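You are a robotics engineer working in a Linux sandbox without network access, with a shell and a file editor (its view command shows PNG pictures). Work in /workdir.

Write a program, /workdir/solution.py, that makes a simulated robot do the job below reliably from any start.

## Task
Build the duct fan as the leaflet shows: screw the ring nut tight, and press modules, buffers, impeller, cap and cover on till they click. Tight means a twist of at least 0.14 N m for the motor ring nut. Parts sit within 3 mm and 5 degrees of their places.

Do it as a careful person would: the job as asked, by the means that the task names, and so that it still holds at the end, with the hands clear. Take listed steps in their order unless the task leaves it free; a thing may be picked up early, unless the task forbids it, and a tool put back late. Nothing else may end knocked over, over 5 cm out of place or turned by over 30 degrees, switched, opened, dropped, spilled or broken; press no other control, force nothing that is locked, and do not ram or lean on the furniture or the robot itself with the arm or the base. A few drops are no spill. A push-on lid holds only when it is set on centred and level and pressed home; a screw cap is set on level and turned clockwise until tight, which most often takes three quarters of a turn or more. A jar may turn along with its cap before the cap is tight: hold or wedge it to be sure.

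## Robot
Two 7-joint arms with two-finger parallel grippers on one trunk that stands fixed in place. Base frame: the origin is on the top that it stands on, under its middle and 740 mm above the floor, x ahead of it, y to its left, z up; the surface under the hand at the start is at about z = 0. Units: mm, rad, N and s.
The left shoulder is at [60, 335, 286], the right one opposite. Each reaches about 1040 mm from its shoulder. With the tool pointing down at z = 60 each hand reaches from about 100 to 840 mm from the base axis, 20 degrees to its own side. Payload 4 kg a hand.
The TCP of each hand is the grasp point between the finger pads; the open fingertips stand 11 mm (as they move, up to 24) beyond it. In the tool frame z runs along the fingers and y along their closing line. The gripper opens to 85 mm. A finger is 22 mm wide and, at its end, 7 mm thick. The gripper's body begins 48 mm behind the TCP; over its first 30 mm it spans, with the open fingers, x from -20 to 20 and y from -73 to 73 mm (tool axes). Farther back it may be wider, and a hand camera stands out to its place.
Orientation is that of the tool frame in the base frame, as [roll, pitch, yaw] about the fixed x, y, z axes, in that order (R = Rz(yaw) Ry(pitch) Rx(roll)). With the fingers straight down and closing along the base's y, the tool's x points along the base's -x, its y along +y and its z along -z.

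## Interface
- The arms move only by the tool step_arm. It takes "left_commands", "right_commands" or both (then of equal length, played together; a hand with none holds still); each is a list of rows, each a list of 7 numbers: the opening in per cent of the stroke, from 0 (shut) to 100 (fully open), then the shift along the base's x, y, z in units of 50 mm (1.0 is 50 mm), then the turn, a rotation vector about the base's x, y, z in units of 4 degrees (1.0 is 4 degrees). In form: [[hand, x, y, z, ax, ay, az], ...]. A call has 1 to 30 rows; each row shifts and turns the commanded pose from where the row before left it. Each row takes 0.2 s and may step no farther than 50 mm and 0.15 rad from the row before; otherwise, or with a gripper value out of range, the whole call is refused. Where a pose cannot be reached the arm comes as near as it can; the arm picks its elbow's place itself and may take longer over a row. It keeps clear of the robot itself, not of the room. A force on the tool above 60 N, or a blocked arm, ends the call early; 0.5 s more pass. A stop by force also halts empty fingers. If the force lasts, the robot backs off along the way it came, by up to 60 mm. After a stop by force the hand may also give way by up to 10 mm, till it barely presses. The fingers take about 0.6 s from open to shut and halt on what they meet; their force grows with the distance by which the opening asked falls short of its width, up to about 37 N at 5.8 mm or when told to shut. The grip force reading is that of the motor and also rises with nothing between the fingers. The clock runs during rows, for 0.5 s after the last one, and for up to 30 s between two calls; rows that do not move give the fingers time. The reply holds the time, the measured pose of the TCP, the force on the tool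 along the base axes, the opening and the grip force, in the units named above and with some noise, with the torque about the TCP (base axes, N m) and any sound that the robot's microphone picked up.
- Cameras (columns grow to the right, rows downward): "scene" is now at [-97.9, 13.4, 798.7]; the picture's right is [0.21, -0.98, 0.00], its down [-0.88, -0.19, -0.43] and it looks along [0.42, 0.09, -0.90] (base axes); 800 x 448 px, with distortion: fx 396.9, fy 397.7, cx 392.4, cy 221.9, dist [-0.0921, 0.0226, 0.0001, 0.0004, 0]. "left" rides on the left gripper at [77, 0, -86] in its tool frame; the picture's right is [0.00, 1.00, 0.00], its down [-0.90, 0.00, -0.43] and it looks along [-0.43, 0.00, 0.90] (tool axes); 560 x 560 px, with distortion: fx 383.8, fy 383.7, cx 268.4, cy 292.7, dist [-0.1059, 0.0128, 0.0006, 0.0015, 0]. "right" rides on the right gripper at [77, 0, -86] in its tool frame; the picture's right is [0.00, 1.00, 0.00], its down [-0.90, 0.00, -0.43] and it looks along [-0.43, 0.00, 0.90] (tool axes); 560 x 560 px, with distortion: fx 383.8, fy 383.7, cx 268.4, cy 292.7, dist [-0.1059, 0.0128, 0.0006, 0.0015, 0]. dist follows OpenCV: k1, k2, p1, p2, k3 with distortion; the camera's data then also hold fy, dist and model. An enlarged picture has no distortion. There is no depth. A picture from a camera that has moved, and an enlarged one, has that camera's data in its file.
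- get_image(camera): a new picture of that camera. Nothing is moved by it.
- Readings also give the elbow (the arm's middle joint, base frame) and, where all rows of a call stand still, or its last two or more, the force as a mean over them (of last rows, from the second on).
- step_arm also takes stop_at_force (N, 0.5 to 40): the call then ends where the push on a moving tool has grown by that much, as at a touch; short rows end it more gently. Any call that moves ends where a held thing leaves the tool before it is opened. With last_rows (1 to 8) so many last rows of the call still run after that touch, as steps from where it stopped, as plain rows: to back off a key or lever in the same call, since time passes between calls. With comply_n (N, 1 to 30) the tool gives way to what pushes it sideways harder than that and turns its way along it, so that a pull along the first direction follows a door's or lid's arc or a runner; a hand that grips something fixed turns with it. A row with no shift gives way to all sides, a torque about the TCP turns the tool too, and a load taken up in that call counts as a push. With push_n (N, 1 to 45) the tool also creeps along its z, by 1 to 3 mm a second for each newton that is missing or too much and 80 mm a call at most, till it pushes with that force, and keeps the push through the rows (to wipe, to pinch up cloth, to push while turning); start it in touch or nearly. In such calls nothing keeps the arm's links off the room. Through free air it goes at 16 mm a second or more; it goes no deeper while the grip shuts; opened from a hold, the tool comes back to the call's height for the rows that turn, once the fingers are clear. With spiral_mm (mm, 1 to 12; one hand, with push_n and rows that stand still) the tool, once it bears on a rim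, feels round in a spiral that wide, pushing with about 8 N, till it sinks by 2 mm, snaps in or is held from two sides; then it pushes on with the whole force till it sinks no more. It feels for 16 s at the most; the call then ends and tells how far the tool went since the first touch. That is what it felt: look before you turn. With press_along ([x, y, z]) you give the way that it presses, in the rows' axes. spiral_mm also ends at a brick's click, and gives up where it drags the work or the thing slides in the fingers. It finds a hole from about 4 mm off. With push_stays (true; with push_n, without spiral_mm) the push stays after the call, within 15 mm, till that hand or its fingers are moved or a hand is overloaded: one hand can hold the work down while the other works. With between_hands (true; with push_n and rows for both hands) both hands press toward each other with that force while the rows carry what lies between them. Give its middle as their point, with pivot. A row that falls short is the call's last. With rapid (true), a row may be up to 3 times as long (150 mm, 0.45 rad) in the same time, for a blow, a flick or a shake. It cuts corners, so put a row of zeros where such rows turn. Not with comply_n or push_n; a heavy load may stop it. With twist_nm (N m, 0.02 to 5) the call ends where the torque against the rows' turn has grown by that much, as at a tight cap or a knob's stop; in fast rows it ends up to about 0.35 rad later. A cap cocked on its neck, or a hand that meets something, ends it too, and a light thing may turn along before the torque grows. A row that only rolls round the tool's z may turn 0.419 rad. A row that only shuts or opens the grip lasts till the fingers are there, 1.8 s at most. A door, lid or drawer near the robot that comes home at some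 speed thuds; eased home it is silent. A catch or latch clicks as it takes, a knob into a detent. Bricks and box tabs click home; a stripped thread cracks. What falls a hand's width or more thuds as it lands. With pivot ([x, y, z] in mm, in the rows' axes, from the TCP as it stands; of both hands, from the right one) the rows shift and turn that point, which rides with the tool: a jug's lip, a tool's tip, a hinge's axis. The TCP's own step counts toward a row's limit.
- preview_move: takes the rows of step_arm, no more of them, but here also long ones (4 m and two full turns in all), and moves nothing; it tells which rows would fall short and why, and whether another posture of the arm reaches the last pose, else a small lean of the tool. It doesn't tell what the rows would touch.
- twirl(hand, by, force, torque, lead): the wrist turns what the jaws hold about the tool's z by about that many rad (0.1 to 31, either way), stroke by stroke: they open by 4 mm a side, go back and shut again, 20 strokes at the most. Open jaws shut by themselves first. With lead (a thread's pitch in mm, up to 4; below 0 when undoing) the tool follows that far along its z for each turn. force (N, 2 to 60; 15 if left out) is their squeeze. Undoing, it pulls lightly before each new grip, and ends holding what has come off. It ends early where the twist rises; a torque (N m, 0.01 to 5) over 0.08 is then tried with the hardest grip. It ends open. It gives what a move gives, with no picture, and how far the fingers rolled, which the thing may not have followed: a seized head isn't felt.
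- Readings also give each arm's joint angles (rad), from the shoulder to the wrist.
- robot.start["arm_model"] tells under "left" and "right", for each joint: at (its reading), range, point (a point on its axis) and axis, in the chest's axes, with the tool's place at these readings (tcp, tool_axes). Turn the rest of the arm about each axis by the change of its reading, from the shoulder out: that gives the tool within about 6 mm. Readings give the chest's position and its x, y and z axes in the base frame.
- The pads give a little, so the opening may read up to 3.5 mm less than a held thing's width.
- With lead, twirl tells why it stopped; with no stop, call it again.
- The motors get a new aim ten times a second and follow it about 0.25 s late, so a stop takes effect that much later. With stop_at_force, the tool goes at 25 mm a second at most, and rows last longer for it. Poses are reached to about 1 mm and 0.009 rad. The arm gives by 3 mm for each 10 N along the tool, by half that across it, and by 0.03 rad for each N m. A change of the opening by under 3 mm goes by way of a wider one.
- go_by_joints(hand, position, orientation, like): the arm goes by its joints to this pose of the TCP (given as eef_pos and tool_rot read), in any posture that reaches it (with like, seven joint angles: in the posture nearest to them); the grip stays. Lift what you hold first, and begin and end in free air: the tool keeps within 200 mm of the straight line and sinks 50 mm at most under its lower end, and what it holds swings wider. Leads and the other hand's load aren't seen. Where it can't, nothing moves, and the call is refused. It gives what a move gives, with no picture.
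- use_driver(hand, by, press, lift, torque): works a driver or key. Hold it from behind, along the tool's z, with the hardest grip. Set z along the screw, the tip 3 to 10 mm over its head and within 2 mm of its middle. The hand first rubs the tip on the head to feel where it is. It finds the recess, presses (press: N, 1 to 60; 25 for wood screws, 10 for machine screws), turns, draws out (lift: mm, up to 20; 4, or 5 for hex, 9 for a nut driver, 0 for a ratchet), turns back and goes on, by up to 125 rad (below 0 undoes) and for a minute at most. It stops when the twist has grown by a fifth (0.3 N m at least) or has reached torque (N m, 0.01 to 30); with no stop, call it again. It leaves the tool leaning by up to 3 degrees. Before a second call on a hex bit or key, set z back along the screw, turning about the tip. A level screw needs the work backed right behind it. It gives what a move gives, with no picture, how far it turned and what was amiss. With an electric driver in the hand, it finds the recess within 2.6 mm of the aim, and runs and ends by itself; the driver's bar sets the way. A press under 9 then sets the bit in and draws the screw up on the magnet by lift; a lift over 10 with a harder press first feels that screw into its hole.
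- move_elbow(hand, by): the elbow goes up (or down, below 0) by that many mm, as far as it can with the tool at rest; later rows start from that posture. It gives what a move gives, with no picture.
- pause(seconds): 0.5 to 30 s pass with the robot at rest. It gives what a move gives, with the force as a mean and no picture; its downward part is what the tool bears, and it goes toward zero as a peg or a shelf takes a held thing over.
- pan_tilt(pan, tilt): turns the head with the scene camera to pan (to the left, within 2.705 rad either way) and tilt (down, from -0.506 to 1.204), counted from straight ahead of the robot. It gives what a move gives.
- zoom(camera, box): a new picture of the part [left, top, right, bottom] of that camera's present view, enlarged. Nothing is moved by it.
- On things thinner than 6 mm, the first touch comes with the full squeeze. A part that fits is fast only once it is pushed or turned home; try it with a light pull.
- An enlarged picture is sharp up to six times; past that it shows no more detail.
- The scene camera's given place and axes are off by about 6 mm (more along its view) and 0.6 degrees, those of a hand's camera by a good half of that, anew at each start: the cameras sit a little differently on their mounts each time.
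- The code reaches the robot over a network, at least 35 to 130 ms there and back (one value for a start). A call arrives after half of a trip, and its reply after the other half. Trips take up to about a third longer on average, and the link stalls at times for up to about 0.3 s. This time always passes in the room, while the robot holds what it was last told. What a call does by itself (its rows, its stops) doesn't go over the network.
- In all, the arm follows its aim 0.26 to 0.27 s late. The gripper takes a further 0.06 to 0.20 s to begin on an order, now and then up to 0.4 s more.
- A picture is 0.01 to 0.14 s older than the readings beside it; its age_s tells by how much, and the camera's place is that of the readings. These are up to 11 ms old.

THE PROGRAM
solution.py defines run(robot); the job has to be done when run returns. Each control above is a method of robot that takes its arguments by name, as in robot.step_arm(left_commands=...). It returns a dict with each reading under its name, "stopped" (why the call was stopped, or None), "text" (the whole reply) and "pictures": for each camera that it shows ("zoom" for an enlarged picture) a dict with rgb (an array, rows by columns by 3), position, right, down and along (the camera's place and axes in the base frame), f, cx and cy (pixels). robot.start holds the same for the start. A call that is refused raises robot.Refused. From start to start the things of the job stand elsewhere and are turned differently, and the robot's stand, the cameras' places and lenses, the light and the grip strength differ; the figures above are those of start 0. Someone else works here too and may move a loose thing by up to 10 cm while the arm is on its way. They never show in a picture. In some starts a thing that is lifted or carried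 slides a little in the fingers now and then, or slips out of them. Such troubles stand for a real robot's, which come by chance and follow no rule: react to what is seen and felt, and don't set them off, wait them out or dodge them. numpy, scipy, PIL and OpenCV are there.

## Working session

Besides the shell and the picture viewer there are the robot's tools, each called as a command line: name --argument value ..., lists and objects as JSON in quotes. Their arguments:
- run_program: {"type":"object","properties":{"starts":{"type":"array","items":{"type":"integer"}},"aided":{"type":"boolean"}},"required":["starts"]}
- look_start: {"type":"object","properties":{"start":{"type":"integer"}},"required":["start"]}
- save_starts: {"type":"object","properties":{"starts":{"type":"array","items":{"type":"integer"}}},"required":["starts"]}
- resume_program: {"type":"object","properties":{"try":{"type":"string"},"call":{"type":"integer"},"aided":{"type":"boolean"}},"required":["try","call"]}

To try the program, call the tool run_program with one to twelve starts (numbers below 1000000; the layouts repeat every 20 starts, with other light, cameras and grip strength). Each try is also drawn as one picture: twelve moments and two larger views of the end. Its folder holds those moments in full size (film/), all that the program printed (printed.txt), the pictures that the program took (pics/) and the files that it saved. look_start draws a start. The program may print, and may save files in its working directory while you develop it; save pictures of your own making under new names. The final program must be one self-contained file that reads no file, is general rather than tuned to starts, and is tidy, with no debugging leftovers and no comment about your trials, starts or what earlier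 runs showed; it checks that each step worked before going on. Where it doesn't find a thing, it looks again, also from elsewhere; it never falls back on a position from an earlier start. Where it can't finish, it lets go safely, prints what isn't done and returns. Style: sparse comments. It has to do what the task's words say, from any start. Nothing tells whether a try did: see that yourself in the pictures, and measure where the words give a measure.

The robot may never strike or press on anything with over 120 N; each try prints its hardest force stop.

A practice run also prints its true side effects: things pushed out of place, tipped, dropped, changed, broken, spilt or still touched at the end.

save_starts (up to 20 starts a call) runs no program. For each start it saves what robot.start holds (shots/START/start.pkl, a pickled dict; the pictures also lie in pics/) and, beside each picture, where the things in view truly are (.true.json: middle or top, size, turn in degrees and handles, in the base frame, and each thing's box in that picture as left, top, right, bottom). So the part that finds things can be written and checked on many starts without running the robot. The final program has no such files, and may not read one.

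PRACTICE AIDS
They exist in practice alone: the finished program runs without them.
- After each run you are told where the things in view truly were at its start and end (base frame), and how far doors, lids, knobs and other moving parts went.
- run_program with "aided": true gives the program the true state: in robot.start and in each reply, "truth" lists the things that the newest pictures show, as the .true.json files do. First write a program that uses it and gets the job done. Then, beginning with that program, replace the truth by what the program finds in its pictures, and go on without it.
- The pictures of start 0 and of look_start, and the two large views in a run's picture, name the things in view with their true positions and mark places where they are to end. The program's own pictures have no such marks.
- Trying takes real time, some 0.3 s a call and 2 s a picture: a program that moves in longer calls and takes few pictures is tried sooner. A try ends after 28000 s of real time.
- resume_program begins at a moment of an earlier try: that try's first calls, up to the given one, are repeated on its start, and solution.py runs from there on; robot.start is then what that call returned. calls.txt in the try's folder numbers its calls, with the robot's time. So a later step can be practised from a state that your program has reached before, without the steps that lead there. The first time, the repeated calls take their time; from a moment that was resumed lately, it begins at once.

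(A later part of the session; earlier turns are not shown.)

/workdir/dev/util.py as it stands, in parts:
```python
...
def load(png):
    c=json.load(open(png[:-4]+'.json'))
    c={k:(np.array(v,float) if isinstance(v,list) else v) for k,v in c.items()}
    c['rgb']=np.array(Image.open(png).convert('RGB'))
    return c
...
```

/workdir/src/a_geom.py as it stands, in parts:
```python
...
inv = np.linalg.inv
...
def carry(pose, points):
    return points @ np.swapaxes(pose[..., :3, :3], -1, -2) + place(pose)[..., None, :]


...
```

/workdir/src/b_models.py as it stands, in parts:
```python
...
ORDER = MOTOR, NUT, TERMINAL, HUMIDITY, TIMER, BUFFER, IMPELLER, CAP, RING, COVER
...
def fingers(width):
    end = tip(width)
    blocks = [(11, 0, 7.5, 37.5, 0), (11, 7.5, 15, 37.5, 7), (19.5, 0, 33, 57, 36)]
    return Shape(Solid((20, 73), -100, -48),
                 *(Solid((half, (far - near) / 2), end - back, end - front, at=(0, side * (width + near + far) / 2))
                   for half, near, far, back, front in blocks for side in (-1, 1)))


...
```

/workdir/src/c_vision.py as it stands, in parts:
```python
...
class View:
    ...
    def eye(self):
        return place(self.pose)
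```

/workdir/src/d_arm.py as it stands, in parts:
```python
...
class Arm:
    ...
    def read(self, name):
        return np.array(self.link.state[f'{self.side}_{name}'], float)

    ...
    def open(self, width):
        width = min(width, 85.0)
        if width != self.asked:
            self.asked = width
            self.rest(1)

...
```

run_program --starts '[21,23,28,35]' --aided true

```text
start 21: the program ran to its end; ended at 133 s after 86 calls; force stops 0; side effects: none; picture: runs/016_start21/film.png
truly, at the start (base frame, mm): fan motor middle [521.0, 110.0, 49.0], turned -58.0 degrees; air guide ring middle [491.0, -9.0, 28.0], turned -91.0 degrees; motor ring nut middle [260.0, -140.0, 16.0], turned -90.0 degrees; timer module middle [174.0, -234.0, 9.0], turned -3.0 degrees; humidity module middle [427.0, -303.0, 21.0], turned 135.0 degrees; terminal block middle [388.0, -396.0, 21.0], turned -179.0 degrees; rubber buffer middle [267.0, -200.0, 17.0], turned -168.0 degrees; rubber buffer middle [98.0, 11.0, 8.0], turned 47.0 degrees; rubber buffer middle [177.0, -300.0, 8.0], turned 68.0 degrees; rubber buffer middle [566.0, -375.0, 8.0], turned 66.0 degrees; fan impeller middle [483.0, -209.0, 21.0], turned -63.0 degrees; shaft cap middle [412.0, -124.0, 17.0], turned 174.0 degrees; fan grille cover middle [412.0, 367.0, 45.0], turned 170.0 degrees; fan housing middle [325.0, 25.0, 44.0], turned -90.0 degrees; duct fan work board middle [375.0, 25.0, 34.0], turned -90.0 degrees; duct fan leaflet middle [680.0, 52.0, 133.0], turned -91.0 degrees
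truly, at the end (base frame, mm): fan motor middle [521.0, 110.0, 49.0], turned -58.0 degrees; air guide ring middle [491.0, -9.0, 28.0], turned -91.0 degrees; motor ring nut middle [260.0, -140.0, 16.0], turned -90.0 degrees; timer module middle [174.0, -234.0, 9.0], turned -3.0 degrees; humidity module middle [427.0, -303.0, 21.0], turned 135.0 degrees; terminal block middle [388.0, -396.0, 21.0], turned -179.0 degrees; rubber buffer middle [267.0, -200.0, 17.0], turned -168.0 degrees; rubber buffer middle [98.0, 11.0, 8.0], turned 47.0 degrees; rubber buffer middle [177.0, -300.0, 8.0], turned 68.0 degrees; rubber buffer middle [566.0, -375.0, 8.0], turned 66.0 degrees; fan impeller middle [483.0, -209.0, 21.0], turned -63.0 degrees; shaft cap middle [412.0, -124.0, 17.0], turned 174.0 degrees; fan grille cover middle [412.0, 367.0, 45.0], turned 170.0 degrees
left cal [ 0.229  0.012 -0.03   1.714 -0.318  1.555  2.002] 12.9
left cal [1.344 0.532 0.019 1.335 0.265 1.497 2.429] 16.9
left cal [ 0.171  0.374  0.012  1.435 -0.312  1.508  0.552] 23.5
left cal [ 0.733  0.344 -0.028  1.456  0.01   1.34   0.948] 26.1
left motor [521. 110.   9.] 33.9 0.39
left cover [412. 367.   9.] 39.7 0.42
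left rubber buffer [98. 11.  0.] 46.5 0.55
left timer module [ 174. -234.    0.] 51.6 0.37
left rubber buffer [ 177. -300.   -3.] 60.9 0.6
right cal [ 0.393  0.141  0.003  1.576 -0.316  1.578  2.03 ] 69.4
right cal [1.381 0.185 0.026 1.78  0.347 1.025 1.932] 73.0
right cal [ 0.321  0.503  0.005  1.232 -0.304  1.581  0.538] 78.2
right cal [ 1.428  0.565  0.01   1.297  0.478  1.634 -0.644] 82.8
right ring nut [ 260. -140.    9.] 87.9 0.42
right rubber buffer [ 267. -200.    9.] 91.2 0.41
right shaft cap [ 412. -124.    9.] 95.2 0.4
right impeller [ 483. -209.    9.] 101.6 0.44
right humidity module [ 427. -303.    9.] 106.2 0.42
right terminal block [ 388. -396.    9.] 110.7 0.36
right rubber buffer [ 566. -375.    0.] 116.6 0.38
right air guide ring [491.  -9.   9.] 127.9 0.53

start 23: the program ran to its end; ended at 133 s after 81 calls; force stops 0; side effects: none; picture: runs/016_start23/film.png
truly, at the start (base frame, mm): fan motor middle [518.0, -161.0, 49.0], turned -93.0 degrees; air guide ring middle [428.0, 383.0, 28.0], turned 88.0 degrees; motor ring nut middle [98.0, 205.0, 7.0], turned 59.0 degrees; timer module middle [117.0, -4.0, 12.0], turned -29.0 degrees; humidity module middle [180.0, 233.0, 16.0], turned -92.0 degrees; terminal block middle [348.0, -236.0, 17.0], turned -141.0 degrees; rubber buffer middle [91.0, -62.0, 8.0], turned -156.0 degrees; rubber buffer middle [362.0, -161.0, 17.0], turned 78.0 degrees; rubber buffer middle [255.0, -173.0, 17.0], turned 152.0 degrees; rubber buffer middle [292.0, -2.0, 17.0], turned 170.0 degrees; fan impeller middle [445.0, 65.0, 21.0], turned -4.0 degrees; shaft cap middle [500.0, 223.0, 17.0], turned -149.0 degrees; fan grille cover middle [219.0, 502.0, 45.0], turned -121.0 degrees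; fan housing middle [325.0, 225.0, 44.0], turned -90.0 degrees; duct fan work board middle [375.0, 225.0, 34.0], turned -90.0 degrees; duct fan leaflet middle [678.0, 239.0, 133.0], turned -91.0 degrees
truly, at the end (base frame, mm): fan motor middle [518.0, -161.0, 49.0], turned -93.0 degrees; air guide ring middle [428.0, 383.0, 28.0], turned 88.0 degrees; motor ring nut middle [98.0, 205.0, 7.0], turned 59.0 degrees; timer module middle [117.0, -4.0, 12.0], turned -29.0 degrees; humidity module middle [180.0, 233.0, 16.0], turned -92.0 degrees; terminal block middle [348.0, -236.0, 17.0], turned -141.0 degrees; rubber buffer middle [91.0, -62.0, 8.0], turned -156.0 degrees; rubber buffer middle [362.0, -161.0, 17.0], turned 78.0 degrees; rubber buffer middle [255.0, -173.0, 17.0], turned 152.0 degrees; rubber buffer middle [292.0, -2.0, 17.0], turned 170.0 degrees; fan impeller middle [445.0, 65.0, 21.0], turned -4.0 degrees; shaft cap middle [500.0, 223.0, 17.0], turned -149.0 degrees; fan grille cover middle [219.0, 502.0, 45.0], turned -121.0 degrees
left cal [ 0.312 -0.045 -0.024  1.623 -0.002  1.564 -0.679] 15.7
left cal [-0.279 -0.19   0.04   2.135 -0.37   1.213 -1.463] 19.0
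left cal [ 1.194 -0.272 -0.005  1.981  0.353  1.429 -0.017] 24.2
left cal [ 0.478  0.555 -0.061  1.299  0.091  1.635  1.731] 30.6
left impeller [445.  65.   9.] 36.4 0.36
left shaft cap [500. 223.   9.] 45.2 0.36
left air guide ring [428. 383.   9.] 49.8 0.4
left cover [219. 502.   9.] 55.3 0.47
left rubber buffer [292.  -2.   9.] 61.1 0.44
right cal [ 1.068  0.482  0.019  0.995 -0.169  1.356  2.054] 69.7
right cal [ 0.742  0.841  0.033  0.764 -0.36   1.637  0.274] 75.9
right cal [ 0.78   0.162 -0.005  1.724 -0.272  1.012 -0.712] 79.8
right cal [ 1.445  0.367 -0.007  1.606  0.349  0.991  0.435] 84.2
right humidity module [180. 233.   0.] 88.4 0.45
right ring nut [ 98. 205.   0.] 93.7 0.39
right timer module [117.  -4.   0.] 103.0 0.5
right rubber buffer [ 91. -62.   0.] 109.1 0.44
right rubber buffer [ 255. -173.    9.] 118.5 0.36
right rubber buffer [ 362. -161.    9.] 123.0 0.36
right terminal block [ 348. -236.    0.] 126.3 0.4
right motor [ 518. -161.    9.] 130.1 0.34

start 28: the program ran to its end; ended at 136 s after 83 calls; force stops 0; side effects: none; picture: runs/016_start28/film.png
truly, at the start (base frame, mm): fan motor middle [473.0, 219.0, 49.0], turned -64.0 degrees; air guide ring middle [490.0, 315.0, 28.0], turned -179.0 degrees; motor ring nut middle [284.0, 261.0, 16.0], turned 107.0 degrees; timer module middle [173.0, 157.0, 16.0], turned 99.0 degrees; humidity module middle [276.0, -255.0, 21.0], turned -52.0 degrees; terminal block middle [226.0, -285.0, 21.0], turned -112.0 degrees; rubber buffer middle [208.0, -139.0, 17.0], turned -88.0 degrees; rubber buffer middle [80.0, -97.0, 8.0], turned -179.0 degrees; rubber buffer middle [184.0, -158.0, 8.0], turned -90.0 degrees; rubber buffer middle [494.0, -296.0, 17.0], turned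 -105.0 degrees; fan impeller middle [489.0, -183.0, 21.0], turned -92.0 degrees; shaft cap middle [141.0, 86.0, 8.0], turned 41.0 degrees; fan grille cover middle [236.0, 443.0, 45.0], turned 30.0 degrees; fan housing middle [325.0, 125.0, 44.0], turned -90.0 degrees; duct fan work board middle [375.0, 125.0, 34.0], turned -90.0 degrees; duct fan leaflet middle [676.0, 123.0, 133.0], turned -91.0 degrees
truly, at the end (base frame, mm): fan motor middle [473.0, 219.0, 49.0], turned -64.0 degrees; air guide ring middle [490.0, 315.0, 28.0], turned -179.0 degrees; motor ring nut middle [284.0, 261.0, 16.0], turned 107.0 degrees; timer module middle [173.0, 157.0, 16.0], turned 99.0 degrees; humidity module middle [276.0, -255.0, 21.0], turned -52.0 degrees; terminal block middle [226.0, -285.0, 21.0], turned -112.0 degrees; rubber buffer middle [208.0, -139.0, 17.0], turned -88.0 degrees; rubber buffer middle [80.0, -97.0, 8.0], turned -179.0 degrees; rubber buffer middle [184.0, -158.0, 8.0], turned -90.0 degrees; rubber buffer middle [494.0, -296.0, 17.0], turned -105.0 degrees; fan impeller middle [489.0, -183.0, 21.0], turned -92.0 degrees; shaft cap middle [141.0, 86.0, 8.0], turned 41.0 degrees; fan grille cover middle [236.0, 443.0, 45.0], turned 30.0 degrees
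left cal [ 0.541  0.073 -0.093  1.503  0.007  1.566 -0.799] 16.9
left cal [ 1.192 -0.108 -0.037  2.072  0.377  1.143  0.024] 20.5
left cal [-0.044 -0.197  0.01   1.943 -0.354  1.367 -1.618] 26.5
left cal [ 0.822  0.497 -0.049  1.314  0.026  1.677  0.009] 32.4
left shaft cap [141.  86.   0.] 37.9 0.51
left timer module [173. 157.   0.] 41.6 0.4
left ring nut [284. 261.   9.] 47.0 0.38
left cover [236. 443.   9.] 52.9 0.44
left air guide ring [490. 315.   9.] 59.3 0.36
left motor [473. 219.   9.] 64.4 0.42
left terminal block [ 226. -285.    9.] 75.4 0.44
right cal [ 0.597  0.182 -0.065  1.527 -0.339  1.447  1.627] 86.6
right cal [ 1.372  0.478 -0.058  1.354  0.38   1.227  1.754] 89.9
right cal [ 0.476  0.497  0.028  1.246 -0.358  1.485  0.269] 95.4
right cal [ 0.927  0.639 -0.051  0.979  0.031  1.529  0.75 ] 98.2
right rubber buffer [ 208. -139.    9.] 104.9 0.4
right rubber buffer [ 184. -158.   -3.] 109.5 0.38
right humidity module [ 276. -255.    9.] 113.7 0.37
right rubber buffer [ 80. -97.   0.] 119.6 0.53
right impeller [ 489. -183.    9.] 127.1 0.39
right rubber buffer [ 494. -296.    9.] 131.7 0.35

start 35: the program ran to its end; ended at 130 s after 82 calls; force stops 0; side effects: none; picture: runs/016_start35/film.png
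truly, at the start (base frame, mm): fan motor middle [68.0, -79.0, 40.0], turned 172.0 degrees; air guide ring middle [440.0, 145.0, 28.0], turned -174.0 degrees; motor ring nut middle [249.0, -255.0, 16.0], turned 10.0 degrees; timer module middle [266.0, -378.0, 21.0], turned 167.0 degrees; humidity module middle [322.0, -512.0, 21.0], turned -21.0 degrees; terminal block middle [539.0, -493.0, 12.0], turned -24.0 degrees; rubber buffer middle [404.0, -532.0, 17.0], turned 36.0 degrees; rubber buffer middle [212.0, -361.0, 17.0], turned -21.0 degrees; rubber buffer middle [312.0, -350.0, 17.0], turned 129.0 degrees; fan impeller middle [424.0, -340.0, 21.0], turned -131.0 degrees; shaft cap middle [488.0, -121.0, 17.0], turned 124.0 degrees; fan grille cover middle [157.0, 154.0, 45.0], turned 67.0 degrees; duct fan leaflet middle [627.0, -161.0, 133.0], turned -91.0 degrees; fan housing middle [275.0, -125.0, 44.0], turned -90.0 degrees; duct fan work board middle [325.0, -125.0, 34.0], turned -90.0 degrees
truly, at the end (base frame, mm): fan motor middle [68.0, -79.0, 40.0], turned 172.0 degrees; air guide ring middle [440.0, 145.0, 28.0], turned -174.0 degrees; motor ring nut middle [249.0, -255.0, 16.0], turned 10.0 degrees; timer module middle [266.0, -378.0, 21.0], turned 167.0 degrees; humidity module middle [322.0, -512.0, 21.0], turned -21.0 degrees; terminal block middle [539.0, -493.0, 12.0], turned -24.0 degrees; rubber buffer middle [404.0, -532.0, 17.0], turned 36.0 degrees; rubber buffer middle [212.0, -361.0, 17.0], turned -21.0 degrees; rubber buffer middle [155.0, -517.0, 17.0], turned 36.0 degrees; rubber buffer middle [312.0, -350.0, 17.0], turned 129.0 degrees; fan impeller middle [424.0, -340.0, 21.0], turned -131.0 degrees; shaft cap middle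 [488.0, -121.0, 17.0], turned 124.0 degrees; fan grille cover middle [157.0, 154.0, 45.0], turned 67.0 degrees
left cal [ 0.644  0.314 -0.024  1.347 -0.305  1.314  1.107] 9.9
left cal [ 1.422  0.192 -0.023  1.768  0.38   1.11   1.689] 12.9
left cal [ 0.967 -0.216 -0.016  2.086 -0.093  0.93  -1.312] 22.5
left cal [ 1.403  0.764 -0.021  0.831  0.276  1.782 -0.717] 26.8
left rubber buffer [ 212. -361.    9.] 30.8 0.46
left cover [157. 154.   9.] 36.8 0.42
left air guide ring [440. 145.   9.] 42.0 0.37
right cal [ 0.621 -0.037 -0.084  1.616 -0.002  1.557 -1.367] 50.7
right cal [ 1.215  0.082 -0.162  1.892  0.333  1.344 -0.569] 54.1
right cal [-0.148 -0.358  0.     2.079 -0.319  1.264 -2.005] 59.2
right cal [ 0.737  0.454 -0.01   1.393 -0.115  1.627 -0.344] 65.0
right shaft cap [ 488. -121.    9.] 77.7 0.48
right impeller [ 424. -340.    9.] 85.1 0.5
right rubber buffer [ 312. -350.    9.] 90.3 0.4
right timer module [ 266. -378.    9.] 94.0 0.37
right ring nut [ 249. -255.    9.] 97.6 0.37
right humidity module [ 322. -512.    9.] 101.3 0.35
right rubber buffer [ 404. -532.    9.] 105.1 0.35
right terminal block [ 539. -493.    0.] 109.9 0.34
right motor [ 68. -79.   0.] 124.4 0.6
```

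```bash
cd /workdir; ls runs | tail -4; ls -la runs/*start21/ | head -12
```

```text
016_start21
016_start23
016_start28
016_start35
total 19632
drwxr-xr-x  4 agent agent     4096 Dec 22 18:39 .
drwxr-xr-x 20 agent agent     4096 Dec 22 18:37 ..
-rw-r--r--  1 agent agent     1654 Jan  1  1970 calls.txt
-rw-r--r--  1 agent agent 18647939 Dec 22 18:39 data.pkl
drwxr-xr-x  2 agent agent     4096 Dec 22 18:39 film
-rw-r--r--  1 agent agent  1397973 Jan  1  1970 film.png
drwxr-xr-x  2 agent agent     4096 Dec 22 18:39 pics
-rw-r--r--  1 agent agent     1116 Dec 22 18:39 printed.txt
-rw-r--r--  1 agent agent    27224 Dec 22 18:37 solution.py
```

```bash
cd /workdir; export OMP_NUM_THREADS=1; cat > dev/lib.py <<'E'
import sys,glob,pickle,time,json,os
import numpy as np, cv2
from PIL import Image
np.set_printoptions(precision=2,suppress=True,linewidth=170)
src=''.join(open(f).read() for f in sorted(glob.glob('/workdir/src/[a-z]_*.py')))
open('/tmp/fan.py','w').write(src) if not os.path.exists('/tmp/fan.py') or open('/tmp/fan.py').read()!=src else 0
sys.path.insert(0,'/tmp')
import fan
from fan import *
def rgb(p): return cv2.imdecode(p['rgb'],1)
def unpack(p,corr=np.eye(4),width=85.):
    T=p['nominal']; v=View(dict(rgb=rgb(p),f=p['f'],cx=p['centre'][0],cy=p['centre'][1],position=T[:3,3],right=T[:3,0],down=T[:3,1],along=T[:3,2]),corr)
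    if p.get('tool') is not None: v.screens=[(fingers(width),p['tool'])]
    return v
def sheet(ims,cols,size=280,out='/workdir/pics/m1.png',labels=None):
    h=int(round(size*ims[0].shape[0]/ims[0].shape[1]))
    ims=[cv2.resize(i if i.ndim==3 else np.dstack([i]*3),(size,h),interpolation=cv2.INTER_AREA) for i in ims]
    for i,l in zip(ims,labels or []): cv2.putText(i,str(l),(2,12),0,0.42,(255,255,0),1,cv2.LINE_AA)
    while len(ims)%cols: ims.append(ims[0]*0)
    Image.fromarray(np.vstack([np.hstack(ims[i:i+cols]) for i in range(0,len(ims),cols)])).save(out)
def data(n): return pickle.load(open(sorted(glob.glob(f'/workdir/runs/*_start{n}/data.pkl'))[-1],'rb'))
KINDS={k.name:k for k in ORDER}
E
python3 - <<'E'
import sys; sys.path.insert(0,'dev')
from lib import *
ims=[]
for n in(21,23):
    ims+=[rgb(v) for p in data(n)['parts'] for v in p[3]]
sheet(ims,9,210)
ims=[]
for n in(21,23,28,35): ims+=[rgb(v) for p in data(n)['cal'].values() for v in p]
sheet(ims,8,200,'pics/m2.png')
E
```

```text
(no output)
```

View /workdir/pics/m1.png

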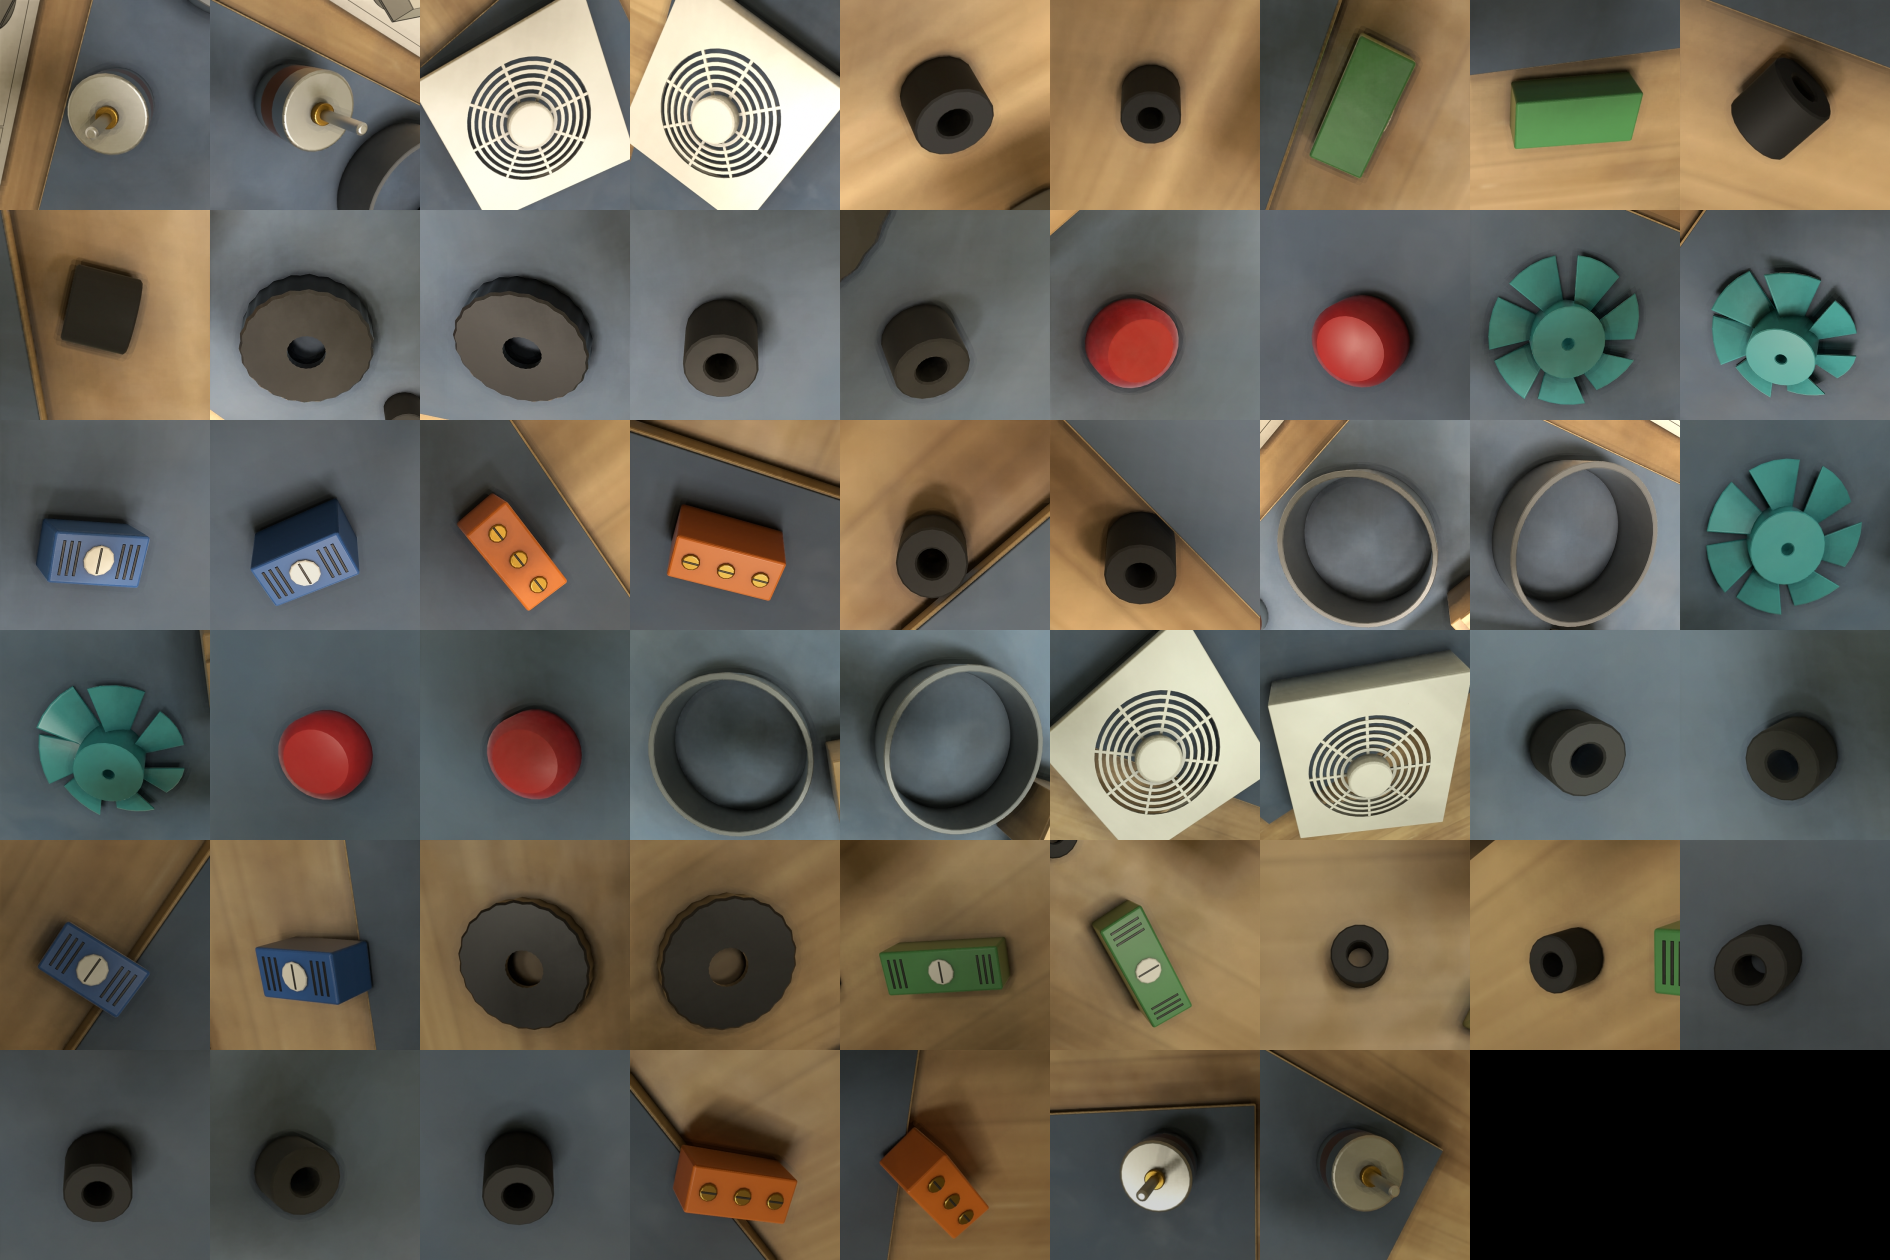

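View /workdir/pics/m2.png

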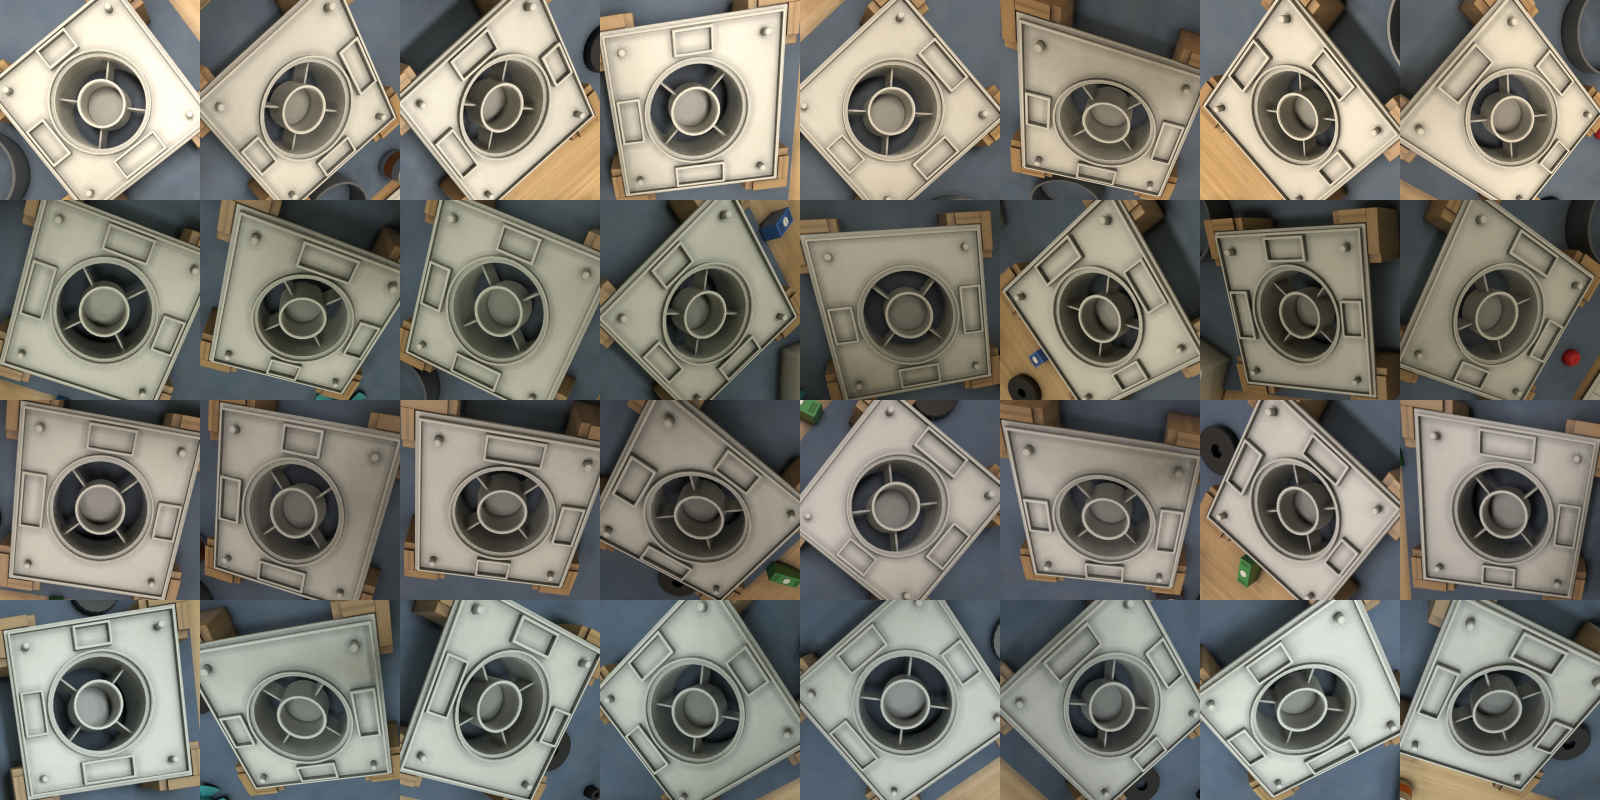

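```bash
cd /workdir; export OMP_NUM_THREADS=1; python3 - <<'E'
import sys; sys.path.insert(0,'dev')
from lib import *
ims=[]
for n in(21,23,28,35):
    d=data(n); hy=[t for t in d['truth'] if t['name']=='fan housing'][0]['centre'][1]
    G=np.stack(np.meshgrid(np.arange(640,0,-1.),np.arange(hy+660,hy-660,-1.),[15.],indexing='ij'),-1)[:,:,0]
    M=np.zeros(G.shape,np.uint8)
    for p in d['survey']:
        v=unpack(p); s=carry(inv(v.pose),G.reshape(-1,3)); uv=(v.centre+v.f*s[:,:2]/s[:,2:]).reshape(*G.shape[:2],2).astype(np.float32)
        ok=(uv>1).all(-1)&(uv<np.array(v.rgb.shape[1::-1])-2).all(-1); M[ok]=cv2.remap(v.rgb,uv,None,cv2.INTER_LINEAR)[ok]
    print([round(p['f']) for p in d['survey']],d['scene']['f'],d['scene']['position'])
    ims.append(M)
sheet(ims,2,980)
E
```

```text
[1084, 1151, 1068, 1204, 1264, 1188] 392.2 [-98.1  -0.  797.4]
[1122, 1118, 1067, 1236, 1233, 1152] 398.2 [-98.1  -0.  797.4]
[1106, 1137, 1053, 1220, 1247, 1172] 352.9 [-98.1   0.  797.4]
[1059, 1131, 1097, 1320, 1405, 1364] 311.7 [-98.   -0.1 797.4]
```

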